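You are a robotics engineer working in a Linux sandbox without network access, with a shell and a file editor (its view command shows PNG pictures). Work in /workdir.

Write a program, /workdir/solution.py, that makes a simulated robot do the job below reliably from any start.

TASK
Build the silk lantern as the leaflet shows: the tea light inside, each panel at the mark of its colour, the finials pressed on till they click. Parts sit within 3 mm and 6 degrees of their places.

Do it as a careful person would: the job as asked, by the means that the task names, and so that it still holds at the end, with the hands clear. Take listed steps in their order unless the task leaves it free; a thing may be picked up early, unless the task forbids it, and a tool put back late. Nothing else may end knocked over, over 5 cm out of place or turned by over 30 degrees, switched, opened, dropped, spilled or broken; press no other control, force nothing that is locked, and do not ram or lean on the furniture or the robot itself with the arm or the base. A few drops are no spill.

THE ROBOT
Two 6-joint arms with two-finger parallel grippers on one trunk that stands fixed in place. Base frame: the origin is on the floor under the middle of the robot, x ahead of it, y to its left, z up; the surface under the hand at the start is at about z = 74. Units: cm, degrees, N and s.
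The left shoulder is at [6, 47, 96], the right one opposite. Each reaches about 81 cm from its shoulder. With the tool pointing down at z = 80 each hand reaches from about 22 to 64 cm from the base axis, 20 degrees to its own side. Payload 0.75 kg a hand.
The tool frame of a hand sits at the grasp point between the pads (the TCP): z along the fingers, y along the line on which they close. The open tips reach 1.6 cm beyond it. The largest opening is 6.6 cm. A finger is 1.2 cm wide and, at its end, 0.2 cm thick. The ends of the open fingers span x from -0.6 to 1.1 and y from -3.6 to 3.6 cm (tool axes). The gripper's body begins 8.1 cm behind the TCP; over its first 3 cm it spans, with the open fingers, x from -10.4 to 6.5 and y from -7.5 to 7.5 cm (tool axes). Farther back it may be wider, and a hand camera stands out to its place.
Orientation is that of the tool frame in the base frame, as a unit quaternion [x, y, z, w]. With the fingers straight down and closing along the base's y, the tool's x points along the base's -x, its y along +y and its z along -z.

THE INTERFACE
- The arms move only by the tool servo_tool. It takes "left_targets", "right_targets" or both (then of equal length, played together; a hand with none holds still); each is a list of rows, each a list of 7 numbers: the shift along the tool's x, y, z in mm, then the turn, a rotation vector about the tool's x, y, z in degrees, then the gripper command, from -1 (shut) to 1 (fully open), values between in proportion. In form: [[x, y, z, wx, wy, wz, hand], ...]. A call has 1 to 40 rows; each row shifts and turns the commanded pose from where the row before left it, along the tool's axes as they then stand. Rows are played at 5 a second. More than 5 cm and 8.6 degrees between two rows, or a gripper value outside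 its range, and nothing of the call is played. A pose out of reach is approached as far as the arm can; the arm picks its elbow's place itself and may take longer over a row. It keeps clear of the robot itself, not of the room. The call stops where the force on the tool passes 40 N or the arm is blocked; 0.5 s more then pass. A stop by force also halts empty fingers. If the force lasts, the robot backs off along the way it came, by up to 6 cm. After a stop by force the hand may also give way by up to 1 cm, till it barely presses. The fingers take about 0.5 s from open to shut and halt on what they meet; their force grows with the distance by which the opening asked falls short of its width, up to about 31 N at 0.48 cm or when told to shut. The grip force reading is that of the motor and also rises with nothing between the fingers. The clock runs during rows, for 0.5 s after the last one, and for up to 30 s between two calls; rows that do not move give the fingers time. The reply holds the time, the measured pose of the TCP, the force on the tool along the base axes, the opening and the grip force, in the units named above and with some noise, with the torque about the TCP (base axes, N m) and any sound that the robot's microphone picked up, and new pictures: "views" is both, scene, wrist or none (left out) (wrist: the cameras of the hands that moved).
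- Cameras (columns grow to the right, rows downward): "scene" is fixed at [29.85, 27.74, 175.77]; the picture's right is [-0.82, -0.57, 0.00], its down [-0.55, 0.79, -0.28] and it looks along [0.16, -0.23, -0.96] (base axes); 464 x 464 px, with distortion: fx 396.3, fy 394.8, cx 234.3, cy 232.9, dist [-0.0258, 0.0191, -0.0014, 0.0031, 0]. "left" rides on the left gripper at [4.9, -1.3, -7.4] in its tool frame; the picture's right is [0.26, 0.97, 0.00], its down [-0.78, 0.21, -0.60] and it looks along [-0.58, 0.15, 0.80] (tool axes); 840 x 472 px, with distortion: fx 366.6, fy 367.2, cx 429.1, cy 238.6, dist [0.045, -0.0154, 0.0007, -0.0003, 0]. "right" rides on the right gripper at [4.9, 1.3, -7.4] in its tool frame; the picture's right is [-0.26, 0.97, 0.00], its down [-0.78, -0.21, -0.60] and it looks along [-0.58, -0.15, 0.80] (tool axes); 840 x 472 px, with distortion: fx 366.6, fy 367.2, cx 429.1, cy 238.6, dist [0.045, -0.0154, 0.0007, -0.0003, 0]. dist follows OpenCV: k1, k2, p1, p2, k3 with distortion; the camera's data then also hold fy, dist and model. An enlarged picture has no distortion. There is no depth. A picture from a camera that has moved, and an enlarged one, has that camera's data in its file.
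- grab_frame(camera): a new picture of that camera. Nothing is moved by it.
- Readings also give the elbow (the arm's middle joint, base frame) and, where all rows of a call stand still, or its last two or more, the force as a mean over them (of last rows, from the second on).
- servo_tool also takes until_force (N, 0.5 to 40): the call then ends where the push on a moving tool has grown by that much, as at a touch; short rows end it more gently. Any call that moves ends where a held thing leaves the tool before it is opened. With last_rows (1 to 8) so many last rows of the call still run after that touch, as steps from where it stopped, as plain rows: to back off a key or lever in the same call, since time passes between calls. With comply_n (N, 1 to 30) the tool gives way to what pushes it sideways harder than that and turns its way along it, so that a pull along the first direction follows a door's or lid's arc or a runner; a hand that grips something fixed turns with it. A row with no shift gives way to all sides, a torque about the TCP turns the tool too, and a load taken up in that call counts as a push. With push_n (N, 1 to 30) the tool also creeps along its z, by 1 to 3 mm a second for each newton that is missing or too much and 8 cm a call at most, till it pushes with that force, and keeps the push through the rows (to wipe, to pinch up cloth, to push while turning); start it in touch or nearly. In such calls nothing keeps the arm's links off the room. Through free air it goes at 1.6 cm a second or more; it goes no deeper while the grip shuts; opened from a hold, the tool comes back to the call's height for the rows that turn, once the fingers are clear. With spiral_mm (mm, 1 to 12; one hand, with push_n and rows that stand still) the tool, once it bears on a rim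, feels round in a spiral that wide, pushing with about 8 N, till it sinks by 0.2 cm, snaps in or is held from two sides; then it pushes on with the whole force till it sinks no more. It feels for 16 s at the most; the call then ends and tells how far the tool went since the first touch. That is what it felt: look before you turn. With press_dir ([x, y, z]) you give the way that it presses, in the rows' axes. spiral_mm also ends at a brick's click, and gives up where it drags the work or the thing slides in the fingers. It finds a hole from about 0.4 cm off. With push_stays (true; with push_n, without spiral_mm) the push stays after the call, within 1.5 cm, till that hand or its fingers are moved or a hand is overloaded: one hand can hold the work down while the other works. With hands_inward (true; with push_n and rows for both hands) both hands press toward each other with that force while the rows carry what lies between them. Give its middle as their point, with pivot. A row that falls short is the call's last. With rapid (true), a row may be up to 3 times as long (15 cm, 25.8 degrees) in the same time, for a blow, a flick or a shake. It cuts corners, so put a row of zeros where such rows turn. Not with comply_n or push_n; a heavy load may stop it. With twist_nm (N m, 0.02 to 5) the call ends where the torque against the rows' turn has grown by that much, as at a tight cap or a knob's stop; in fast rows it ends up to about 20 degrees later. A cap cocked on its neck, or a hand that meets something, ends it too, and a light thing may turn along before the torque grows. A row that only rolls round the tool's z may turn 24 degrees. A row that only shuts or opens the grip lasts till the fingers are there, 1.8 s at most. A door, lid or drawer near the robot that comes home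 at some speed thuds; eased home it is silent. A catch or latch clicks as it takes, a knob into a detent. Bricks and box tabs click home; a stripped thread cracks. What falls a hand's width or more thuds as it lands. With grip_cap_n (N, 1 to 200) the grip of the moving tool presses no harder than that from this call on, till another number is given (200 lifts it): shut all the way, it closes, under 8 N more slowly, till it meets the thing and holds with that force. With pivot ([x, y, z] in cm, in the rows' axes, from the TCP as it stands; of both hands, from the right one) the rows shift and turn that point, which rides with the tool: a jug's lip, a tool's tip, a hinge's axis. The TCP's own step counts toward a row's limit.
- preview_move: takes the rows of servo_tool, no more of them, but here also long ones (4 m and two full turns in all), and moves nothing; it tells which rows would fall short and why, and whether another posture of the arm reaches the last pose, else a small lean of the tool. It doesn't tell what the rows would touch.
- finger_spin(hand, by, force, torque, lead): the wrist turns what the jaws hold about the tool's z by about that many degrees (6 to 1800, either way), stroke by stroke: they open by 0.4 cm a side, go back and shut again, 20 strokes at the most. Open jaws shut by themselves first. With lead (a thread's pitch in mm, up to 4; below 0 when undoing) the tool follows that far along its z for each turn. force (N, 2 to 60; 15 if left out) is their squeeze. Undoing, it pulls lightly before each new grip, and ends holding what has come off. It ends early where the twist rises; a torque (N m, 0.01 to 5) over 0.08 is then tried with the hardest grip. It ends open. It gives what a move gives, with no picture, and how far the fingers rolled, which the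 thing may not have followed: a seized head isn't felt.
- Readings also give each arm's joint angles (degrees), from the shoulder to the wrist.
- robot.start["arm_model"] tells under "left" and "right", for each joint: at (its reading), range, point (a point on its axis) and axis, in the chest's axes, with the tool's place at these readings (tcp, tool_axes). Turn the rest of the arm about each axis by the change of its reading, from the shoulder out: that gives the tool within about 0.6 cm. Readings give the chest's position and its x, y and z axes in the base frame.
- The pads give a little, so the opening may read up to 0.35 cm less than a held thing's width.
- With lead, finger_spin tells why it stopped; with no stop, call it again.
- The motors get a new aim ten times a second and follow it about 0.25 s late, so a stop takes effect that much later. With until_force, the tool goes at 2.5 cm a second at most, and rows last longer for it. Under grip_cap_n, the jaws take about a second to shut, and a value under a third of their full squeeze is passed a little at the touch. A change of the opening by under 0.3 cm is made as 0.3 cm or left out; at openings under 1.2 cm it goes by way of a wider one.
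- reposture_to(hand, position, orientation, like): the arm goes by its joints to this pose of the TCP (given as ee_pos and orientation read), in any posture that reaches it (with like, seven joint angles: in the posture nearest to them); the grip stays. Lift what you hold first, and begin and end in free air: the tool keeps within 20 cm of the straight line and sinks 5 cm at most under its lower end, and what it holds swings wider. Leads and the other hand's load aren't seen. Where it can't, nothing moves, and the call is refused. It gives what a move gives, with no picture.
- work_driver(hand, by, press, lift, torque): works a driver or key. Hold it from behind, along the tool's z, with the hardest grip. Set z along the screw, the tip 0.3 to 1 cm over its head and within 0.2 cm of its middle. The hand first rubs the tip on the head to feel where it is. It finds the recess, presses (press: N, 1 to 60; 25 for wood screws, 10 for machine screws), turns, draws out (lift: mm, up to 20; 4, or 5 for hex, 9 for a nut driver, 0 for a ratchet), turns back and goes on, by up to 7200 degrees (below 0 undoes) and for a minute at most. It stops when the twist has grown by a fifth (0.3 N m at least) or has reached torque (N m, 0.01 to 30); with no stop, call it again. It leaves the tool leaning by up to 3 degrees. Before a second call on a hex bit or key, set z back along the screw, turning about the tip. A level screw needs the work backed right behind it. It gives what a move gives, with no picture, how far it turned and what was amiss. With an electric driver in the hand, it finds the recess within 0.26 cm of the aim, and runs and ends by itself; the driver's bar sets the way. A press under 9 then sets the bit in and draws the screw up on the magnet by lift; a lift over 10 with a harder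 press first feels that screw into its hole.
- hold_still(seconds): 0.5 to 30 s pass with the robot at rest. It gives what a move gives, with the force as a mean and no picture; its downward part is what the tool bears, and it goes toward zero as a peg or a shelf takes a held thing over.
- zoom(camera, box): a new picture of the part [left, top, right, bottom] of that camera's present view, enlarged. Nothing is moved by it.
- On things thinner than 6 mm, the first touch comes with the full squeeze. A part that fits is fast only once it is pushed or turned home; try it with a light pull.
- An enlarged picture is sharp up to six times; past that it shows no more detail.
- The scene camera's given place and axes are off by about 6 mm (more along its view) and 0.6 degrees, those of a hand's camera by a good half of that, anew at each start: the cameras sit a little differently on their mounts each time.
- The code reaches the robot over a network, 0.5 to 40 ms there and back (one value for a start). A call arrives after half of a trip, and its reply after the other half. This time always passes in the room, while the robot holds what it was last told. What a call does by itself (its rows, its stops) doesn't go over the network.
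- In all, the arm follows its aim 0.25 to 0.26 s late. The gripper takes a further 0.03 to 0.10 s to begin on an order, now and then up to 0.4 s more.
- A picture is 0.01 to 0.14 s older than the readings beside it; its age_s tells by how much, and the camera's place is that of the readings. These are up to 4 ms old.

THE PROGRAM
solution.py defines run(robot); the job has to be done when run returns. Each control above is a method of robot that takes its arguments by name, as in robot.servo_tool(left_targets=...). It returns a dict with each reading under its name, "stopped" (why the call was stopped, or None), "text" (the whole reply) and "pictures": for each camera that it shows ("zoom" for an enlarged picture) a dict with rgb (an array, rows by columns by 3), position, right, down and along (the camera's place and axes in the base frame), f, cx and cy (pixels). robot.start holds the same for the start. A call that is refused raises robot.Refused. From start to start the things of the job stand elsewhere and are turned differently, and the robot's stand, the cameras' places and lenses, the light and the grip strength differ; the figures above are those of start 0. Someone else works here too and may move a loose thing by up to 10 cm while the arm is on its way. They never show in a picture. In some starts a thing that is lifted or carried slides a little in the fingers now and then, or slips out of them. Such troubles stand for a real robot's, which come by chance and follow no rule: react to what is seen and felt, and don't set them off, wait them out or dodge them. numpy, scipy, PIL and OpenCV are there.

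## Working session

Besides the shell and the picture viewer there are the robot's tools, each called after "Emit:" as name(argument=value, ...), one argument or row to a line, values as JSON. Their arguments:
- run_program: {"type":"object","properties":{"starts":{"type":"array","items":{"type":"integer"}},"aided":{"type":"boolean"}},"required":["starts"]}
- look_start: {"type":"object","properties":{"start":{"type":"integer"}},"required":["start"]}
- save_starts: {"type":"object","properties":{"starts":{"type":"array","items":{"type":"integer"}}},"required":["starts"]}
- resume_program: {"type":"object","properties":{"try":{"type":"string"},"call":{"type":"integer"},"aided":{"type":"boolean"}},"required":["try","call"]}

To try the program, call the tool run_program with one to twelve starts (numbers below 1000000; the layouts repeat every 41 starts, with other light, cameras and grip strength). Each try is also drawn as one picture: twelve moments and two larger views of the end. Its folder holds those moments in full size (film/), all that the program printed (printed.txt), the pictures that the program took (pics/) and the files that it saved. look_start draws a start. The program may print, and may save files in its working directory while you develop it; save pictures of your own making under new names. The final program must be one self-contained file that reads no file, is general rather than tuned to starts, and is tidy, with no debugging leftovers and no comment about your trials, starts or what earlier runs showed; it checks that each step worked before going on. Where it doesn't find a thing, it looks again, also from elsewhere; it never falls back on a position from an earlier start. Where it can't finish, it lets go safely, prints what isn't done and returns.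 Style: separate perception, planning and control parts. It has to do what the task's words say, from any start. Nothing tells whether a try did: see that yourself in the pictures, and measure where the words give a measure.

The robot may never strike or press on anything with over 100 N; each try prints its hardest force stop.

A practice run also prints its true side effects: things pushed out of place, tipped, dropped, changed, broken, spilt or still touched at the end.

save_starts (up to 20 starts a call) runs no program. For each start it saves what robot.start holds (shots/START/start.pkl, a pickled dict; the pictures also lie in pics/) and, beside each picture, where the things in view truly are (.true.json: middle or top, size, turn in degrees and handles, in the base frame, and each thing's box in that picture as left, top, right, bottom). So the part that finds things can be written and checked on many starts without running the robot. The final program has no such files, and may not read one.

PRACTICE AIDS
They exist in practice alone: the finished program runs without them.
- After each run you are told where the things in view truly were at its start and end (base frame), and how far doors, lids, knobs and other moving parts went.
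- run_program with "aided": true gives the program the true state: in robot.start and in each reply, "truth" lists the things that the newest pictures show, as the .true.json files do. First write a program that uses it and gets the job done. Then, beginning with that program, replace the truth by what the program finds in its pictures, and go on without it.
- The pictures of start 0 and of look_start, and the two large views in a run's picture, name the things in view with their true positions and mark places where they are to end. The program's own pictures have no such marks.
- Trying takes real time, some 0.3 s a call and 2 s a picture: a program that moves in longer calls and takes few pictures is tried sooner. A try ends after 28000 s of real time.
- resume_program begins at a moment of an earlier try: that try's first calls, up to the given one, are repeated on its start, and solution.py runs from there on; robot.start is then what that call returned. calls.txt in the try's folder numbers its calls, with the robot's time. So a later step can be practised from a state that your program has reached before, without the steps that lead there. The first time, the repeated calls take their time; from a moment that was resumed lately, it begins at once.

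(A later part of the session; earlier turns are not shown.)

```bash
cd /workdir && cat src/d_scene.py src/e_eyes.py
```

```text
def doubt(shift, angle, offset=(0, 0, 0)):
    """The covariance of a pose that lies at `offset` from a point known to so many cm and degrees."""
    root = lever(offset) * np.r_[np.broadcast_to(shift, 3), np.broadcast_to(angle, 3) * DEG]
    return root @ root.T


class Node:
    """A pose that the filter estimates, relative to its parent or else to the robot's base."""

    def __init__(self, scene):
        self.scene, self.parent, self.local = scene, None, np.eye(4)
        self.block = slice(6 * len(scene.nodes), 6 * len(scene.nodes) + 6)
        scene.nodes.append(self)
        scene.covariance = np.pad(scene.covariance, (0, 6))

    def pose(self):
        return self.parent.pose() @ self.local if self.parent else self.local

    def jacobian(self):
        """The step of the pose for a step of the filter's state."""
        if self.parent:
            rotation = self.parent.pose()[:3, :3]
            jacobian = lever(rotation @ self.local[:3, 3]) @ self.parent.jacobian()
        else:
            rotation, jacobian = np.eye(3), np.zeros((6, len(self.scene.covariance)))
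        jacobian[:, self.block] = both_axes(rotation)
        return jacobian

    def correct(self, step):
        self.local = nudged(self.local, step)

    def fade(self, keep):
        self.scene.covariance[self.block] *= keep
        self.scene.covariance[:, self.block] *= keep

    def loosen(self, spread):
        self.scene.covariance[self.block, self.block] += spread

    def reset(self, parent, local, spread):
        self.parent, self.local = parent, local
        self.fade(0)
        self.loosen(spread)


class Thing(Node):
    """A part of the lantern. Its slack is how far it may shift without being lost from sight."""

    def __init__(self, scene, name, kind, shape):
        super().__init__(scene)
        self.name, self.kind, self.shape = name, kind, shape
        self.known, self.studied, self.slack, self.last_seen = False, False, None, None

    def put(self, parent, local, spread, slack):
        self.reset(parent, local, spread)
        self.known, self.slack = True, slack

    def forget(self):
        self.known, self.studied, self.last_seen = False, False, self.centre()

    def centre(self):
        return carry(self.pose(), self.shape.middle)


class Limb(Node):
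    """An arm's readings and their errors: an offset in each joint, a little flex, the camera's mount."""

    OFFSETS = np.array([1., .7, .7, 2.2, 1.5, 3.]) * DEG
    FLEX = doubt(.08, .2)

    def __init__(self, scene, name, start):
        super().__init__(scene)
        self.name, self.kinematics = name, Kinematics(name)
        self.offsets, self.joints = np.zeros(6), None
        self.loosen(np.diag(self.OFFSETS ** 2))
        self.tool, self.camera, self.fingers = Node(scene), Node(scene), Node(scene)
        self.tool.reset(self, np.eye(4), self.FLEX)
        self.fingers.reset(self.tool, np.eye(4), doubt(.03, .1))
        picture = start["pictures"][name]
        axes = Rotation.from_matrix(np.array([picture[axis] for axis in ("right", "down", "along")]).T)
        mount = inverse(self.read_pose(start)) @ pose_of(picture["position"], axes.as_matrix())
        self.camera.reset(self.tool, mount, doubt(.35, .3))
        self.read(start)

    def read_pose(self, reply):
        return pose_of(reply[self.name + "_ee_pos"],
                       Rotation.from_quat(reply[self.name + "_orientation"]).as_matrix())

    def read(self, reply):
        """Takes the joint angles from a reply; they and the pose are both rounded, so both are used."""
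        rough = self.kinematics.from_readings(reply[self.name + "_joint angles"])
        pose, jacobian = self.kinematics.chain(rough)
        weights = np.diag(doubt(.005, .04)) ** -.5
        self.assume(rough + np.linalg.lstsq(
            np.vstack([jacobian * weights[:, None], np.eye(6) / (.03 * DEG)]),
            np.r_[step_between(pose, self.read_pose(reply)) * weights, np.zeros(6)], rcond=None)[0])
        self.gap = reply[self.name + "_finger_gap"]
        self.force = np.array(reply.get(self.name + "_mean force", reply[self.name + "_wrist_force"]))

    def assume(self, joints):
        """The farther the joints go, the less is known of the flex."""
        if self.joints is not None:
            keep = np.exp(-np.abs(joints - self.joints) @ [1, 1, 1, .5, .5, .3] / (60 * DEG))
            self.tool.local = between(np.eye(4), self.tool.local, keep)
            self.tool.fade(keep)
            self.tool.loosen(self.FLEX * (1 - keep ** 2))
        self.joints = joints

    def pose(self):
        return self.kinematics.tool(self.joints + self.offsets)

    def jacobian(self):
        jacobian = np.zeros((6, len(self.scene.covariance)))
        jacobian[:, self.block] = self.kinematics.chain(self.joints + self.offsets)[1]
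        return jacobian

    def correct(self, step):
        self.offsets = self.offsets + step

    def joints_for(self, poses):
        """The joint readings at which the tool truly has these poses."""
        return self.kinematics.solve(poses @ inverse(self.tool.local)) - self.offsets

    def bearings(self, tool=None):
        """The level directions away from the shoulder and around it at a tool pose, and the distance."""
        away = ((self.tool.pose() if tool is None else tool)[:3, 3] - self.kinematics.shoulder) * (1, 1, 0)
        return away / norm(away), np.cross(EZ, away) / norm(away), norm(away)

    def above(self, tool, height):
        """A pose over another and a little outward, from which shoulder and elbow both go down to it."""
        return shifted(tool, EZ * height + self.bearings(tool)[0] * (.08 + .08 * height))

    def tool_at(self, joints):
        return self.kinematics.tool(joints + self.offsets) @ self.tool.local


class Scene:
    """A Kalman filter over the errors of both arms and the poses of all things."""

    def __init__(self, start):
        self.nodes, self.covariance = [], np.zeros((0, 0))
        self.limbs = {name: Limb(self, name, start) for name in ("left", "right")}
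        post, finial = post_shape(), finial_shape()
        self.base = Thing(self, "base", "base", base_shape())
        self.light = Thing(self, "tea light", "light", light_shape())
        self.posts = [Thing(self, "post", "post", post) for _ in range(4)]
        self.panels = {colour: Thing(self, colour + " panel", "panel", panel_shape(colour))
                       for colour in COLOURS}
        self.frame = Thing(self, "top frame", "frame", frame_shape())
        self.finials = [Thing(self, "finial", "finial", finial) for _ in range(4)]
        self.things = [node for node in self.nodes if isinstance(node, Thing)]

    def read(self, reply):
        for limb in self.limbs.values():
            limb.read(reply)

    @contextmanager
    def supposing(self):
        """Whatever is learnt within this block is forgotten after it."""
        covariance, states = self.covariance.copy(), [dict(vars(node)) for node in self.nodes]
        yield
        self.covariance = covariance
        for node, state in zip(self.nodes, states):
            vars(node).update(state)

    def known(self):
        return [thing for thing in self.things if thing.known and (thing.parent is not self.base or self.base.known)]

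    def held(self, limb):
        return [thing for thing in self.known() if thing.parent is limb.tool]

    def holder(self, thing):
        return next((limb for limb in self.limbs.values() if thing.known and thing.parent is limb.tool), None)

    def offset(self, thing, seat):
        """By how many cm and radians a part on the base misses a seat."""
        steps = np.array([step_between(seat, thing.local @ turned) for turned in thing.shape.symmetries])
        step = steps[norm(steps[:, 3:], axis=1).argmin()]
        return norm(step[:3]), norm(step[3:5] if thing.shape.round else step[3:])

    def sits(self, thing, seat):
        return thing.known and thing.parent is self.base and np.all(np.less(self.offset(thing, seat), (.3, 5.5 * DEG)))

    def is_seated(self, thing):
        return any(self.sits(thing, seat) for seat in SEATS.get(thing.kind, ()))

    def free_seats(self, kind):
        return [seat for seat in SEATS[kind]
                if not any(self.sits(thing, seat) for thing in self.things if thing.kind == kind)]

    def relative(self, camera, node):
        """A node's pose in a camera's frame, and its Jacobian."""
        eye, pose = camera.pose(), node.pose()
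        jacobian = node.jacobian() - lever(pose[:3, 3] - eye[:3, 3]) @ camera.jacobian()
        return inverse(eye) @ pose, both_axes(eye[:3, :3].T) @ jacobian

    def expect(self, camera, node):
        pose, jacobian = self.relative(camera, node)
        return pose, jacobian @ self.covariance @ jacobian.T

    def leeway(self, camera, node, movers):
        """The doubt that is added to a node's pose if some things may have shifted."""
        jacobian = self.relative(camera, node)[1]
        return sum(jacobian[:, each.block] @ each.slack @ jacobian[:, each.block].T for each in movers)

    def surprise(self, camera, node, fit):
        """Chi-square of a fit against what was expected."""
        pose, spread = self.expect(camera, node)
        away = step_between(pose, fit.pose)
        return away @ np.linalg.solve(np.eye(6) + fit.information @ spread, fit.information) @ away

    def absorb(self, camera, node, fit):
        total = np.zeros(len(self.covariance))
        for _ in range(3):
            pose, jacobian = self.relative(camera, node)
            across = self.covariance @ jacobian.T
            gain = across @ np.linalg.inv(np.eye(6) + fit.information @ jacobian @ across)
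            step = gain @ (fit.information @ (step_between(pose, fit.pose) + jacobian @ total) + fit.pull)
            for each in self.nodes:
                each.correct((step - total)[each.block])
            total = step
        self.covariance -= gain @ fit.information @ across.T
        self.covariance = (self.covariance + self.covariance.T) / 2

    def solids(self, but=()):
        """The boxes and poses of all known things and of both hands."""
        solids = [(thing.shape.boxes, thing.pose()) for thing in self.known() if thing not in but]
        return solids + [(Gripper.boxes(limb.gap), limb.tool.pose())
                         for limb in self.limbs.values() if limb not in but]


def lying(height, radius, tip=90):
    """The pose of a turned or square part on its side, its middle over the origin."""
    return pose_of(EZ * radius) @ spin(EY, tip * DEG) @ pose_of(-EZ * height / 2)


# The ways in which a thing may rest on the table or on a board: the pose, the doubt in its height
# and in its tilt, and a handicap for the unusual ones.
Rest = namedtuple("Rest", "pose height tilt odds", defaults=(0,))
FLAT, SEATED = Rest(np.eye(4), .02, .1), Rest(np.eye(4), .3, 1.5)
RAISED = pose_of(EZ * BOARD_THICK / 2)
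RESTS = {"base": [FLAT],
         "light": [Rest(RAISED, .5, 14), Rest(RAISED @ lying(1.9, 1.9), .5, 10, -.06)],
         "post": [Rest(RAISED, .4, .1), Rest(RAISED @ lying(POST_HEIGHT, 1.1), .5, 5, -.04)],
         "panel": [Rest(pose_of(EZ * BOARD_THICK), .05, 2)],
         "frame": [Rest(pose_of(EZ * 2), .2, 1), Rest(RAISED, .5, 4, -.04)],
         "finial": [Rest(RAISED, .4, .1), Rest(RAISED @ lying(2.1, .9), .4, 4, -.03),
                    Rest(RAISED @ lying(2.1, 1.2, 125), .3, 12, -.06)]}
Trial = namedtuple("Trial", "score pose rest fits")
CONFIRMED = {"panel": .68}
WORK_AREA = np.array([(18, -58), (72, 58)])


def flat_poses(cloud, z):
    """Poses from rows of x, y and yaw."""
    poses = np.tile(np.eye(4), (len(cloud), 1, 1))
    poses[:, :3, :3] = Rotation.from_rotvec(np.outer(cloud[:, 2], EZ)).as_matrix()
    poses[:, :2, 3], poses[:, 2, 3] = cloud[:, :2], z
    return poses


def table_grid(spacing, z=TABLE):
    axes = [np.arange(low, high, spacing) for low, high in WORK_AREA.T]
    return np.stack(np.meshgrid(*axes, [z], indexing="ij"), axis=-1)[:, :, 0]


class Eyes:
    """Turns pictures into knowledge of the scene."""

    CELL = .5

    def __init__(self, scene):
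        self.scene, self.rng = scene, np.random.default_rng(0)
        self.lenses, self.table_views = {}, []
        self.marks = np.zeros((4, len(COLOURS)))

    def view(self, limb, picture):
        """Prepares a picture; the open fingers in the first one tell how the camera is mounted."""
        view, scene, first = View(picture), self.scene, self.lenses.get(limb.name)
        view.limb, view.joints, view.confirms = limb, limb.joints, set()
        if not first:
            fitter = Fitter(view, Gripper.shape(limb.gap))
            fit = fitter.locate(*scene.expect(limb.camera, limb.fingers), self.rng)
            if fit and fit.matched > .7:
                scene.absorb(limb.camera, limb.fingers, fit)
            self.lenses[limb.name] = view
        tool = inverse(limb.camera.local)
        for side in (1, -1):
            for sections in (Gripper.FINGER, Gripper.KNUCKLE):
                view.cover(carry(tool, Gripper.corners(sections, limb.gap, side)))
        fingers = [(.8, side * (limb.gap / 2 + .3), z) for side in (1, -1) for z in (0, -1, -2)]
        view.balance(first and first.reference, view.project(carry(tool, fingers)))
        self.table_views.append((limb, limb.joints, np.packbits(view.pixels_of("table"), axis=1)))
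        return view

    @contextmanager
    def back_to(self, view):
        """Within this block the arm is taken to stand as it did for the picture."""
        now = view.limb.joints
        view.limb.assume(view.joints)
        yield
        view.limb.assume(now)

    def fitter(self, view, thing):
        back = inverse(view.limb.camera.pose())
        return Fitter(view, thing.shape, [(boxes, back @ pose)
                                          for boxes, pose in self.scene.solids(but=(thing, view.limb))])

    def measure(self, view, thing, movers=()):
        """The fit of a thing near its expected pose; False if it is not there, None if that cannot be told.

        The movers are the things that may have shifted, and the thing with them.
        """
        scene, camera, fitter = self.scene, view.limb.camera, self.fitter(view, thing)
        prior, spread = scene.expect(camera, thing)
        seen, leeway = fitter.samples(prior)[2].sum(), scene.leeway(camera, thing, movers)
        ample = seen > 25 + 16 * thing.shape.radius
        if not ample and (seen < 50 or not movers):
            return None
        fit = fitter.locate(prior, spread + .02 * leeway, self.rng)
        if ample and movers and (not fit or fit.matched < .7 or scene.surprise(camera, thing, fit) > 16):
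            wide = fitter.locate(prior, spread + leeway, self.rng)
            if wide and (not fit or wide.matched > fit.matched + .03 + 15 / seen):
                fit = wide
        self.note(view, thing, fitter, fit)
        if not fit or fit.matched + min(fitter.likeness(fit.pose[None], True)[0][0] - .5, 0) / 2 < .5:
            return False if ample else None
        surprise = scene.surprise(camera, thing, fit)
        if movers and surprise > 16:
            # A jump is believed only if the edges lie clearly better there than part of the way.
            pose = between(prior, fit.pose, 3 / surprise ** .5)
            cautious = fitter.refine(pose, pose, np.zeros((6, 6)))
            if cautious and cautious.matched > fit.matched - .03 - 15 / seen:
                fit = fit._replace(pose=pose, pull=0 * fit.pull)
            elif ample:
                for mover in movers:
                    mover.loosen(mover.slack)
            else:
                return None
        if ample:
            view.confirms.add(thing)
        return fit

    def note(self, view, thing, fitter, fit):
        pass

    def track(self, view, thing):
        """Refines a known thing's pose. False if it is not there, None if the view cannot tell."""
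        base = self.scene.base
        fit = self.measure(view, thing, [thing] + [base] * (thing.parent is base and base not in view.confirms))
        if fit:
            self.accept(view, thing, fit)
        return fit and True

    def accept(self, view, thing, fit):
        self.scene.absorb(view.limb.camera, thing, fit)
        if thing is self.scene.base:
            fitter = self.fitter(view, thing)
            for votes, quarter in zip(self.marks, QUARTERS):
                points = carry(fit.pose @ quarter, [(6.45, y, PLATE_TOP + .03) for y in np.linspace(-1.4, 1.4, 5)])
                pixels = view.project(points[fitter.in_sight(points, fit.pose)])
                votes += [view.material(colour, pixels).sum() for colour in COLOURS]

    def mark_colours(self):
        """The colour on each side of the base, or None while that is in doubt."""
        orders = sorted(itertools.permutations(range(4)), key=lambda order: -self.marks[range(4), order].sum())
        lead = self.marks[range(4), orders[0]].sum() - self.marks[range(4), orders[1]].sum()
        return [COLOURS[k] for k in orders[0]] if lead > 3 else None

    def guesses(self, view, thing, rest, most):
        """A few poses of a thing at rest at which its colours agree with the picture."""
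        fitter, shape, rng, count = self.fitter(view, thing), thing.shape, self.rng, 3000
        eye, anchor = view.limb.camera.pose(), shape.material[0]
        rows, columns = np.nonzero(view.pixels_of(anchor))
        if len(rows) < 5:
            return []
        chosen = rng.integers(len(rows), size=count)
        rays = view.rays(np.c_[columns[chosen], rows[chosen]]) @ eye[:3, :3].T
        spots = carry(rest.pose, shape.spot[rng.choice(np.flatnonzero(shape.material == anchor), count)])
        yaws = rng.uniform(0, 2 * np.pi, count)
        hits = eye[:3, 3] + rays * ((TABLE + spots[:, 2] - eye[2, 3]) / np.minimum(rays[:, 2], -.3))[:, None]
        cloud = np.c_[(hits - Rotation.from_rotvec(np.outer(yaws, EZ)).apply(spots))[:, :2], yaws]
        sizes = max(1, shape.radius / 7) * np.array([1, 1, 1 / (norm(spots[:, :2], axis=1).max() + .3)])
        for jitter, children in ((.5, 25), (.25, 25), (.1, 3), (0, 0)):
            cloud = cloud[np.all((cloud[:, :2] > WORK_AREA[0]) & (cloud[:, :2] < WORK_AREA[1]), axis=1)]
            if not len(cloud):
                return []
            poses = flat_poses(cloud, TABLE) @ rest.pose
            scores, shown = fitter.likeness(inverse(eye) @ poses, exact=not children)
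            scores *= np.minimum(shown / .75, 1)
            order = np.argsort(-scores)[:1500]
            leaders = cloud[order[distinct(cloud[order, :2], .6, 50)]]
            if children:
                brood = np.repeat(leaders, children, axis=0)
                cloud = np.vstack([leaders, brood + rng.normal(size=brood.shape) * jitter * sizes])
        order = order[scores[order] > .55]
        return poses[order[distinct(cloud[order, :2], 1.8, most)]]

    def lay(self, thing, pose, rest):
        """Enters a thing at a guessed pose."""
        if rest is SEATED:
            return self.seat(thing, inverse(self.scene.base.pose()) @ pose)
        turning = 0 if thing.shape.round and rest is RESTS[thing.kind][0] else 3 + 20 / thing.shape.radius
        offset = pose[:3, 3] - carry(pose, thing.shape.middle)
        thing.put(None, pose, doubt((.6, .6, rest.height), (rest.tilt, rest.tilt, turning), offset),
                  doubt((.4, .4, rest.height / 2), (rest.tilt / 2, rest.tilt / 2, turning / 2), offset))

    def seat(self, thing, seat):
        """Enters a part as sitting on the base."""
        thing.put(self.scene.base, seat, doubt((.05, .05, .08), (.4, .4, 0 if thing.shape.round else 1.5)),
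                  doubt((.1, .1, .4), (1.5, 1.5, 0 if thing.shape.round else 3)))

    def agreement(self, thing, pose, views):
        """How far the colours in all pictures bear out a guess; negative if they tell against it."""
        centre, radius = pose_of(carry(pose, thing.shape.middle)), thing.shape.radius
        cloud = self.rng.normal(size=(80, 3)) * (.35, .35, .3 / radius) * max(1, radius / 6)
        poses, total, weight = centre @ flat_poses(cloud, 0) @ inverse(centre) @ pose, 0, 1
        for view in views:
            with self.back_to(view):
                fitter, seen = self.fitter(view, thing), inverse(view.limb.camera.pose()) @ poses
            scores, shown = fitter.likeness(seen)
            (score,), (shown,) = fitter.likeness(seen[[np.argmax(scores * np.minimum(shown, .75))]], exact=True)
            total, weight = total + shown ** 2 * (score - .45), weight + shown ** 2
        return total / weight

    def examine(self, thing, pose, rest, views):
        """How well the outline at a guess matches in two views, where it ends up, and the fits."""
        fits, misses = [], 0
        with self.scene.supposing():
            self.lay(thing, pose, rest)
            for view in views:
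                with self.back_to(view):
                    fit = self.measure(view, thing)
                    if fit and fit.matched > .55 and self.scene.surprise(view.limb.camera, thing, fit) < 25:
                        self.scene.absorb(view.limb.camera, thing, fit)
                        fits.append((view, fit))
                    elif fit is not None:
                        misses += 1
                if len(fits) > 2 or misses > 2 * len(fits):
                    break
            pose = thing.pose()
        return sum(sorted(fit.matched for _, fit in fits)[-2:]) / 2, pose, fits

    def find(self, things, views):
        """Looks all over some pictures for things of one shape whose poses are unknown.

        The places of promising guesses that could not be confirmed are returned.
        """
        thing, guesses, trials = things[0], [], []
        for rest, view in itertools.product(RESTS[thing.kind], views):
            with self.back_to(view):
                poses = self.guesses(view, thing, rest, len(things) + 1)
            guesses += [(self.agreement(thing, pose, views) + rest.odds, pose, rest, view) for pose in poses
                        if not self.is_taken(thing, pose)]
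        if thing.kind in SEATS and self.scene.base.known:
            poses = [self.scene.base.pose() @ seat for seat in self.scene.free_seats(thing.kind)]
            guesses += [(self.agreement(thing, pose, views), pose, SEATED, views[-1]) for pose in poses]
        if thing is self.scene.base and thing.last_seen is not None:
            guesses.append((.3, thing.pose(), FLAT, views[-1]))
        for agreement, guess, rest, view in sorted(guesses, key=lambda entry: -entry[0]):
            centre = carry(guess, thing.shape.middle)
            nearby = [trial.score for trial in trials if trial.rest is rest
                      and norm(centre - carry(trial.pose, thing.shape.middle)) < 1.5]
            if agreement > .05 and len(trials) < 3 + 5 * len(things) and len(nearby) < 3 and max(nearby, default=0) < .9:
                matched, pose, fits = self.examine(thing, guess, rest, sorted(views, key=lambda other: other is not view))
                trials.append(Trial(matched + agreement / 2, pose, rest, fits))
        trials.sort(key=lambda trial: -trial.score)
        self.trials = thing, trials
        for trial in trials:
            thing = next((each for each in things if not each.known), None)
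            if thing and trial.score > CONFIRMED.get(thing.kind, .8) and (
                    trial.rest is SEATED or not self.is_taken(thing, trial.pose)):
                self.adopt(thing, trial)
        missing = [each for each in things if not each.known]
        return [carry(trial.pose, missing[0].shape.middle) for trial in trials
                if missing and not self.is_taken(missing[0], trial.pose)][:len(missing) + 1]

    def adopt(self, thing, trial):
        """Enters a thing that was found. The base is turned so that its marks are where they were."""
        self.lay(thing, trial.pose, trial.rest)
        marks, self.marks = self.marks, np.zeros_like(self.marks)
        for view, fit in trial.fits:
            with self.back_to(view):
                self.accept(view, thing, fit)
        quarters = np.argmax([np.sum(np.roll(self.marks, -k, axis=0) * marks) for k in range(4)])
        thing.local = thing.local @ QUARTERS[quarters]
        self.marks = marks + np.roll(self.marks, -quarters, axis=0)

    def is_taken(self, thing, pose):
        """Whether the middle of a thing at that pose would lie within another thing."""
        centre = carry(pose, thing.shape.middle)
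        return any(np.all(np.abs(carry(inverse(other.pose()), centre) - other.shape.middle)
                          < np.abs(other.shape.point - other.shape.middle).max(axis=0) + (.6, .6, 1.2))
                   for other in self.scene.known())

    def read_cells(self, cells, points):
        index = np.round((points[..., :2] - WORK_AREA[0]) / self.CELL).astype(int).clip(0, np.array(cells.shape) - 1)
        return cells[index[..., 0], index[..., 1]]

    def bare_table(self):
        """The cells of the work area in which the bare table top was seen."""
        cells = table_grid(self.CELL)
        bare = np.zeros(cells.shape[:2], np.uint8)
        for limb, joints, packed in self.table_views:
            lens, table = self.lenses[limb.name], np.unpackbits(packed, axis=1)
            points = carry(inverse(limb.tool_at(joints) @ limb.camera.local), cells)
            pixels = lens.project(points)
            inside = np.all((pixels > 0) & (pixels < (lens.width, lens.height)), axis=-1) & (points[..., 2] > 1)
            bare |= inside & (lens.read(table, pixels) > 0)
        return bare
```

```bash
cd /workdir && cat src/f_planning.py
```

```text
# =============================================================================
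# Planning
# =============================================================================

class Trouble(Exception):
    """A step did not go as planned."""


DOWN = np.diag([-1., 1, -1])


def grasp(point, tilt, depth):
    """A tool pose that closes along a thing's y, with `point` on the pads, `depth` from their tips.

    A positive tilt puts the camera on the hand's high side.
    """
    rotation = turn(EY * tilt * DEG) @ DOWN
    return pose_of(point - rotation @ (Gripper.PAD_MIDDLE, 0, Gripper.TIP - depth), rotation)


def backed(pose, distance):
    """A tool pose drawn back along the fingers."""
    return pose @ pose_of(-EZ * distance)


def raised(poses, height):
    return pose_of(EZ * height) @ poses


def both_ways(*tilts):
    return sorted({*tilts, *(-tilt for tilt in tilts)})


# Per kind of part: its width in the grip, the opening to take it with, the lift that frees it,
# how far above its seat it first meets the lantern, and its grasps with what each costs in sight.
Handling = namedtuple("Handling", "width opening lift entry play grasps")
HANDLING = {
    "base": Handling(.6, 2.6, 1., 0, 0,
                     [(flat_pose(ROD_SPOT, ROD_SPOT, 0, k * np.pi / 4) @ grasp(EZ * z, tilt, .6), z / 4)
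                      for z in (9, 12.2) for k in range(8) for tilt in (-25, 0, 15, 30, 45)]),
    "light": Handling(3.8, 5.4, 1.5, PLATE_TOP - RECESS, .08,
                      [(grasp(EZ * 1.4, tilt, .55), 0) for tilt in both_ways(0, 10, 20, 30)]),
    "post": Handling(2.2, 4.2, 1.5, ROD_TOP - SEAT, .06,
                     [(grasp(EZ * 8.2, tilt, .9), max(0, -8 - tilt, tilt - 20) / 15)
                      for tilt in both_ways(0, 8, 15, 22, 30, 38, 46, 90)]),
    "panel": Handling(.3, 2.4, 2.5, SEAT + POST_HEIGHT - PLATE_TOP, .04,
                      [(grasp(np.array([x, 0, 8.3]), tilt, .8), (x + 2) / 5 + max(0, -tilt) / 20)
                       for x in (-2, -1, 0, 1, 2) for tilt in both_ways(0, 10, 20, 30, 40)]),
    "frame": Handling(3.0, 4.4, 1.5, ROD_TOP - SEAT - POST_HEIGHT, .06,
                      [(grasp(np.array([0, y, .5]), tilt, .35), abs(tilt) / 20)
                       for y in (5.1, -5.1) for tilt in both_ways(0, 10, 20, 30)]),
    "finial": Handling(1.8, 3.2, 1.5, ROD_TOP - SEAT - POST_HEIGHT - FRAME_THICK, .06,
                       [(grasp(EZ * .9, tilt, .65 - min(abs(tilt), 45) / 300), max(0, -tilt) / 40)
                        for tilt in both_ways(0, 10, 20, 32, 45, 60, 90)])}
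HOVER, APPROACH = 4.5, 2.


class Obstacles:
    """Solid boxes and a floor, for measuring how much room is left around a set of balls."""

    def __init__(self, solids):
        frames = np.array([pose @ pose_of(centre) for boxes, pose in solids for centre, _ in boxes]).reshape(-1, 4, 4)
        self.centres, self.axes = frames[:, :3, 3], frames[:, :3, :3]
        self.halves = np.array([half for boxes, _ in solids for _, half in boxes]).reshape(-1, 3)

    def room(self, balls, pose, floor=TABLE):
        points, radii = carry(pose, balls[:, :3]), balls[:, 3]
        low, high = points.min(axis=0) - 4, points.max(axis=0) + 4
        extent = np.einsum("nij,nj->ni", np.abs(self.axes), self.halves)
        near = np.all((self.centres + extent > low) & (self.centres - extent < high), axis=1)
        outside = np.abs((points - self.centres[near, None]) @ self.axes[near]) - self.halves[near, None]
        distances = norm(np.maximum(outside, 0), axis=2) + np.minimum(outside.max(axis=2), 0)
        return min(np.min(distances - radii, initial=3), np.min(points[:, 2] - radii) - floor)


# One carry: the arm, the turn under which the thing is taken, the grasp, the pose to bring it to,
# which of the goals that is (None for a stop on the way), and the cost of all that is still to do.
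Leg = namedtuple("Leg", "limb variant grasp target goal cost")


class Planner:
    """Chooses where to look from, how to take and bring the parts, and the ways between."""

    RELAY, TRAIL = 4., 24.
    CLEAR_HEIGHT = TABLE + 15.5

    def __init__(self, scene, eyes):
        self.scene, self.eyes, self.stands = scene, eyes, {}

    @staticmethod
    def strain(limb, tools):
        """Grows as the joints near their limits or the arm is stretched, and is infinite beyond that."""
        margin = limb.kinematics.margin(limb.joints_for(tools))
        spare = np.maximum(limb.kinematics.SPAN - norm(limb.kinematics.wrist(tools), axis=-1), 0)
        return np.where(margin > 0, np.exp(-np.abs(margin) / (7 * DEG)) + 3 * np.exp(-spare / .9), np.inf)

    def effort(self, limb, tools, rise):
        """The cost of working at tool poses, from which the hand has to rise and to draw back."""
        tilt = np.arccos(np.clip(-tools[..., 2, 2], -1, 1))
        cost, down = np.full(tilt.shape, np.inf), tilt < 56 * DEG
        tools = tools[down]
        cost[down] = (tilt[down] / (30 * DEG)) ** 2 + np.max(
            [self.strain(limb, poses) for poses in (tools, raised(tools, rise), backed(tools, HOVER))], axis=0)
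        return cost

    @staticmethod
    def hand_fits(obstacles, tool, opening, rise, floor=TABLE, least=0.):
        balls = Gripper.balls(opening)
        poses = [tool, *(backed(tool, back) for back in (1.5, 3, HOVER)),
                 *(raised(tool, height) for height in np.arange(rise, 0, -2.5))]
        return all(obstacles.room(balls, pose, floor) > least for pose in poses)

    def footing(self, thing, tools, opening):
        """A cost for grasps whose finger tips come down lower than a board, but not over bare table."""
        tips = np.array([(Gripper.PAD_MIDDLE, side * (opening / 2 + .1), Gripper.TIP) for side in (1, -1)])
        tips = tips @ tools[..., :3, :3].swapaxes(-1, -2) + tools[..., None, :3, 3]
        room = self.eyes.read_cells(self.room_on_table(thing, 1)[1], tips)
        return np.sum((tips[..., 2] < TABLE + BOARD_THICK + .2) * np.exp(-room / .5), axis=-1)

    # ---- Carrying -------------------------------------------------------------------------------

    def room_on_table(self, but, rim=5):
        """For each cell of the table, the distance to the nearest one that may not be bare."""
        cells, bare = table_grid(self.eyes.CELL), self.eyes.bare_table()
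        for thing in sorted(self.scene.known(), key=lambda thing: thing is not but):
            if thing.parent is None:
                outline = (carry(thing.pose(), thing.shape.point)[:, 1::-1] - cells[0, 0, 1::-1]) / self.eyes.CELL
                hull = cv2.convexHull(np.round(outline).astype(np.int32))
                cv2.fillConvexPoly(bare, hull, int(thing is but))
                if thing is but:
                    cv2.polylines(bare, [hull], True, 1, rim)
        return cells, cv2.distanceTransform(np.pad(bare, 1), cv2.DIST_L2, 5)[1:-1, 1:-1] * self.eyes.CELL

    def stops(self, thing):
        """Poses on the bare table at which a thing can be set down to be taken anew."""
        cells, room = self.room_on_table(thing)
        points = cells[room > 2 + np.abs(thing.shape.point[:, :2]).max() * 1.4]
        reaches = np.array([norm((points - limb.kinematics.shoulder)[:, :2], axis=1) for limb in self.scene.limbs.values()])
        points = points[np.argsort(np.abs(reaches.min(axis=0) - 47) + .15 * norm(points - thing.centre(), axis=1))]
        yaws = [0] if thing.shape.round else np.arange(3) * np.pi / 6
        return [flat_pose(*point, yaw) for point in points[distinct(points, 7, 14)] for yaw in yaws]

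    def lift(self, thing):
        """How far a part has to be lifted to come free."""
        handling = HANDLING[thing.kind]
        return handling.entry + APPROACH if thing.parent is self.scene.base else handling.lift

    def carrying(self, thing, goals):
        """The next leg of the best way to bring a thing to one of the goal poses."""
        scene, handling, symmetries = self.scene, HANDLING[thing.kind], thing.shape.symmetries
        limbs, holder = list(scene.limbs.values()), scene.holder(thing)
        grasps, handicaps = map(list, zip(*handling.grasps))
        if holder:
            grasps.append(inverse(thing.local))
            handicaps.append(handicaps[np.argmin([norm(each - grasps[-1]) for each in grasps[:-1]])])
        places = np.array([thing.pose(), *goals, *([] if thing.kind == "panel" else self.stops(thing))])
        is_goal = (np.arange(len(places)) > 0) & (np.arange(len(places)) <= len(goals))
        rises = np.where(is_goal, handling.entry + APPROACH, handling.lift)
        rises[0] = self.lift(thing)
        tools = (places[:, None] @ symmetries)[:, :, None] @ np.array(grasps)
        costs = np.array([[self.effort(limb, *place) for place in zip(tools, rises)] for limb in limbs])
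        costs[:, is_goal] += handicaps
        costs[:, 0] += self.footing(thing, tools[0], handling.opening)
        floors = (thing.shape.point @ places[:, 2, :3].T).min(axis=0) + places[:, 2, 3]
        if holder:
            costs[..., -1][[limb is not holder for limb in limbs]] = costs[:, 0] = np.inf
            costs[limbs.index(holder), 0, 0, -1] = 0
        obstacles, cleared = Obstacles(scene.solids(but=(thing, *limbs))), set()
        while True:
            least = costs.min(axis=2)
            legs = (least[:, :, None] + least[:, None]).transpose(1, 2, 0, 3).reshape(len(places), len(places), -1)
            to_go, prices = np.where(is_goal, 0, np.inf), legs.min(axis=2)
            for _ in range(2):
                to_go = np.where(is_goal, 0, self.RELAY + np.min(prices + to_go, axis=1))
            to_go[0] = np.inf
            cost, here, ends = np.min(prices[0] + to_go), 0, []
            if not np.isfinite(cost):
                raise Trouble(f"no way to bring the {thing.name} to its place")
            while not is_goal[here]:
                there = np.argmin(prices[here] + to_go)
                arm, hold = divmod(legs[here, there].argmin(), len(grasps))
                ends += [(arm, place, costs[arm, place, :, hold].argmin(), hold) for place in (here, there)]
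                here = there
            for end in ends[bool(holder):]:
                if end not in cleared and not self.hand_fits(obstacles, tools[end[1:]], handling.opening, rises[end[1]],
                                                             floors[end[1]], -.3 if holder and end[3] == len(grasps) - 1 else 0):
                    costs[:, end[1], end[2], end[3]] = np.inf
                    break
                cleared.add(end)
            else:
                (arm, _, variant, hold), (_, place, turned, _) = ends[:2]
                return Leg(limbs[arm], symmetries[variant], grasps[hold], places[place] @ symmetries[turned],
                           place - 1 if is_goal[place] else None, cost)

    # ---- The place of the base ------------------------------------------------------------------

    def awkwardness(self, bases, jobs):
        """For poses of the base, what it would cost to do some jobs: a part, its seat and a weight each."""
        total, limbs = np.zeros(len(bases)), self.scene.limbs.values()
        for thing, seat, weight in jobs:
            handling, symmetries = HANDLING[thing.kind], thing.shape.symmetries
            grasps, handicaps = map(np.array, zip(*handling.grasps))
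            holds = symmetries[::1 + len(symmetries) // 8, None] @ grasps if thing.shape.round else symmetries[:, None] @ grasps
            picks = np.array([self.effort(limb, thing.pose() @ holds, handling.lift).min(axis=0) for limb in limbs])
            if thing.kind != "panel":
                picks = np.minimum(picks, picks.min() + self.RELAY)
            goals = bases @ seat
            puts = np.array([self.effort(limb, goals[:, None, None] @ holds, handling.entry + APPROACH + .5).min(axis=1)
                             for limb in limbs]) + handicaps
            shoulder = min((limb.kinematics.shoulder for limb in limbs), key=lambda point: norm(point - thing.centre()))
            total += weight * np.minimum((picks[:, None] + puts).min(axis=(0, 2)),
                                         norm((goals[:, :3, 3] - shoulder)[:, :2], axis=1).clip(50) - 38)
        return total

    def trails(self, corner, count):
        """Random ways of one rod with two straight legs each, and how the base would trail behind it."""
        base, rng = self.scene.base.pose(), self.eyes.rng
        rod = carry(base, SEATS["post"][corner][:3, 3])[:2]
        ends = rng.uniform((22, -18), (base[0, 3] + 8, 20), (count, 2))
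        bends = (rod + ends) / 2 + rng.normal(size=(count, 2)) * rng.uniform(0, 5, (count, 1))
        rods = np.concatenate([np.linspace(rod + 0 * ends, bends, 10, endpoint=False), np.linspace(bends, ends, 11)])
        headings = [np.full(count, np.arctan2(*(rod - base[:2, 3])[::-1]))]
        for dx, dy in np.diff(rods, axis=0).transpose(0, 2, 1):
            headings.append(headings[-1] + (np.cos(headings[-1]) * dy - np.sin(headings[-1]) * dx) / self.TRAIL)
        headings = np.array(headings)[..., None]
        centres = rods - ROD_SPOT * 2 ** .5 * np.concatenate([np.cos(headings), np.sin(headings)], axis=-1)
        cloud = np.concatenate([centres, headings - headings[0] + yaw_of(base)], axis=-1).transpose(1, 0, 2)
        return flat_poses(cloud.reshape(-1, 3), TABLE).reshape(count, -1, 4, 4)

    def sliding(self, jobs):
        """How to drag the base by a rod to where the arms reach it better, or None.

        The leg comes with the shifts of the hand along the way.
        """
        scene, handling, room = self.scene, HANDLING["base"], self.room_on_table(self.scene.base)[1]
        limbs, start = list(scene.limbs.values()), scene.base.pose()
        rim = at_height(np.linspace(square(7.4), np.roll(square(7.4), 1, 0), 6, endpoint=False).reshape(-1, 2), 0)
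        options = []
        for corner in range(4):
            ways = self.trails(corner, 1500)
            outlines = rim @ ways[..., :2, :3].swapaxes(-1, -2) + ways[..., None, :2, 3]
            space = self.eyes.read_cells(room, outlines).min(axis=2)
            fine = np.flatnonzero((space.min(axis=1) >= min(1.2, space[0, 0])) & (space[:, -1] > 1.4))
            fine = fine[np.argsort(ways[fine, -1, 0, 3] + .5 * np.abs(ways[fine, -1, 1, 3]))]
            ends = np.c_[ways[fine, -1, :2, 3], 12 * ways[fine, -1, :2, 0]]
            options += [(corner, ways[k], space[k, -1]) for k in fine[distinct(ends, 1.3, 70)]]
        present, *costs = self.awkwardness(np.array([start, *(way[-1] for _, way, _ in options)]), jobs)
        costs = np.add(costs, [1 / space for *_, space in options])
        obstacles = Obstacles(scene.solids(but=limbs))
        grasps, handicaps = map(np.array, zip(*handling.grasps))
        for k in np.argsort(costs)[:np.sum(costs < present - 1.5)]:
            corner, way, _ = options[k]
            shifts = (way @ SEATS["post"][corner] - start @ SEATS["post"][corner]) * np.outer((1, 1, 0, 0), (0, 0, 0, 1))
            tools = start @ QUARTERS[corner] @ grasps
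            prices = np.array([self.effort(limb, tools + shifts[::5, None], HOVER).max(axis=0) + handicaps for limb in limbs])
            for arm, hold in zip(*np.unravel_index(np.argsort(prices, axis=None), prices.shape)):
                if np.isfinite(prices[arm, hold]) and self.hand_fits(obstacles, tools[hold], handling.opening, 0):
                    return Leg(limbs[arm], QUARTERS[corner], grasps[hold], way[-1], None, costs[k]), shifts[:, :3, 3]
        return None

    # ---- Ways -----------------------------------------------------------------------------------

    def load(self, limb, gap):
        """Balls around a hand and what it holds, in the tool frame, and what is in their way."""
        held, balls = self.scene.held(limb), [Gripper.balls(gap)]
        for thing in held:
            lining = np.vstack([box_balls(centre, half, .9, .2) for centre, half in thing.shape.boxes])
            balls.append(np.c_[carry(thing.local, lining[:, :3]), lining[:, 3]])
        return np.vstack(balls), Obstacles(self.scene.solids(but=(limb, *held)))

    def lifts(self, limb, joints, balls):
        """Postures above the given one, the first being itself, each with its lowest point."""
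        tool, postures = limb.tool_at(joints), [joints]
        inward = limb.kinematics.shoulder - tool[:3, 3]
        inward = np.r_[inward[:2], 0] / norm(inward[:2])
        amounts = np.arange(0, 16, 1.)
        for height in (3, 6, 9, 12, 15, 19):
            high = raised(tool, height)
            for poses in ([shifted(high, inward * amount) for amount in amounts],
                          [nudged(high, np.r_[0, 0, 0, np.cross(EZ, inward) * amount / 20]) for amount in amounts]):
                solutions = limb.joints_for(np.array(poses))
                fine = np.flatnonzero(limb.kinematics.margin(solutions) > 0)
                if len(fine) and not np.allclose(solutions[fine[0]], postures[-1]):
                    postures.append(solutions[fine[0]])
        return [(posture, np.min(carry(limb.tool_at(posture), balls[:, :3])[:, 2])) for posture in postures]

    def route(self, limb, goal, gap):
        """Joint postures that lead clear of everything to a tool pose, high up if it is far."""
        start, end = limb.joints, limb.joints_for(goal)
        if not limb.kinematics.margin(end) > -6 * DEG:
            raise Trouble("out of reach")
        balls, obstacles = self.load(limb, gap)
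        ends = [(pose[:3, 3], obstacles.room(balls, pose)) for pose in (limb.tool.pose(), goal)]

        def length(a, b):
            step = step_between(limb.tool_at(a), limb.tool_at(b))
            return norm(step[:3]) + 10 * np.abs(b - a).max()

        shortfalls = {}

        def shortfall(a, b):
            if (a.tobytes(), b.tobytes()) not in shortfalls:
                poses = [limb.tool_at(joints) for joints in np.linspace(a, b, 2 + int(length(a, b) / 1.2))]
                shortfalls[a.tobytes(), b.tobytes()] = max(
                    min(1.5, *(room - .15 + .2 * norm(pose[:3, 3] - point) for point, room in ends))
                    - obstacles.room(balls, pose) for pose in poses)
            return shortfalls[a.tobytes(), b.tobytes()]

        options = []
        for (first, low1), (second, low2) in itertools.product(*(self.lifts(limb, joints, balls) for joints in (start, end))):
            span = norm((limb.tool_at(first) - limb.tool_at(second))[:2, 3])
            lowness = max(0, self.CLEAR_HEIGHT - low1) + max(0, self.CLEAR_HEIGHT - low2)
            cost = length(start, first) + length(first, second) + length(second, end) + lowness * np.clip(span / 4 - 1, 0, 3)
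            options.append((cost, [start, first, second, end]))
        options = [way for _, way in sorted(options, key=lambda option: option[0])][:60]
        for tolerance in (0, .5, 1.):
            for way in options:
                if all(shortfall(way[k], way[k + 1]) <= tolerance for k in (0, 2, 1)):
                    return [b for a, b in zip(way, way[1:]) if a is not b]
        raise Trouble("no clear way")

    # ---- Viewpoints -----------------------------------------------------------------------------

    def standpoints(self, limb):
        """Tool poses in reach, high above the table."""
        if limb.name not in self.stands:
            poses = np.array([
                pose_of(limb.kinematics.shoulder * (1, 1, 0)) @ spin(EZ, -limb.kinematics.side * bearing * DEG)
                @ pose_of((radius, 0, z)) @ spin(EY, -tilt * DEG) @ pose_of(rotation=DOWN)
                for bearing in range(-4, 70, 9) for radius in range(26, 63, 6) for z in (94, 101) for tilt in (0, 22)])
            poses = (poses[:, None] @ np.array([spin(EZ, k * np.pi / 6) for k in range(12)])).reshape(-1, 4, 4)
            fine = (self.strain(limb, poses) < .5) & (poses[:, 0, 3] > 22) & (poses[:, 0, 3] < 58)
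            self.stands[limb.name] = poses[fine]
        return self.stands[limb.name]

    def sight(self, limb, tools, points):
        """How well each point is seen from each tool pose with the hand open, from 0 to 1."""
        cameras, lens = tools @ limb.camera.local, self.eyes.lenses[limb.name]
        rays = (points - cameras[:, None, :3, 3]).astype(np.float32)
        local, distances = rays @ cameras[:, :3, :3].astype(np.float32), norm(rays, axis=2)
        shown = lens.shows(lens.project(local)) & (local[..., 2] > 3)
        return shown * (rays[..., 2] / distances) ** 2 / (1 + (distances / 38) ** 4)

    def viewpoint(self, limb, points, weights, used):
        """The tool pose with the best sight of the weighted points that differs from those used."""
        tools = self.standpoints(limb)
        worth = np.concatenate([self.sight(limb, part, points) @ weights for part in np.array_split(tools, 8)])
        joints = limb.joints_for(tools)
        worth /= 1 + .06 * np.abs(joints - limb.joints).max(axis=1)
        for view in used:
            if view.limb is limb:
                apart = norm((joints - view.joints) * [2, 2, 2, 1, 1, .5], axis=1)
                worth *= 1 - .6 * np.exp(-(apart / .5) ** 2)
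        return tools[worth.argmax()], worth.max()

    def outlook(self, limb, points, other_eyes, distances, rises, hands=()):
        """A pose from which a hand sees some points near by and otherwise than other eyes do, or None.

        The hands are the boxes and poses of the other hand while it works there.
        """
        lens, middle = self.eyes.lenses[limb.name], points.mean(axis=0)
        home = np.arctan2(*(limb.kinematics.shoulder - middle)[1::-1])
        aim = spin(EX, np.arctan2(100 - lens.centre[1], lens.focal[1]))
        cameras = np.array([
            pose_of(middle) @ spin(EZ, home + bearing * DEG) @ spin(EY, -rise * DEG) @ pose_of(EX * distance)
            @ spin(EY, -np.pi / 2) for bearing in range(-180, 180, 18) for rise in rises for distance in distances])
        rolls = np.array([spin(EZ, k * np.pi / 6) @ aim for k in range(12)])
        stands = np.concatenate([[limb.tool.pose()], (cameras[:, None] @ rolls).reshape(-1, 4, 4) @ inverse(limb.camera.local)])
        stands = stands[self.strain(limb, stands) < .8]
        if hands:
            stands = stands[(stands[:, 1, 3] - middle[1]) * limb.kinematics.side > 7]
        eyes = (stands @ limb.camera.local)[:, :3, 3]
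        rays = middle - eyes
        worth = np.min([norm(np.cross(rays, middle - eye), axis=1) / norm(middle - eye) for eye in other_eyes], axis=0)
        worth /= norm(rays, axis=1) ** 1.6
        travel = np.abs(limb.joints_for(stands) - limb.joints).max(axis=1)
        worth *= (self.sight(limb, stands, points) > 0).mean(axis=1) ** 2 / (1 + .1 * travel + .5 * (travel > 1e-3))
        limbs = self.scene.limbs.values()
        solids = self.scene.solids(but=(*limbs, *filter(self.scene.holder, self.scene.things)))
        obstacles, balls = Obstacles([*solids, *hands]), Gripper.balls(Gripper.OPEN)
        for k in np.argsort(-worth)[:300]:
            hidden = np.any([blocked(carry(inverse(pose), eyes[k]), carry(inverse(pose), points), boxes, 0)
                             for boxes, pose in [*solids, *hands[:1]]], axis=0)
            if hidden.mean() < .3 and obstacles.room(balls, stands[k], TABLE + 1.5) > 2.5:
                return stands[k]
        return None
```

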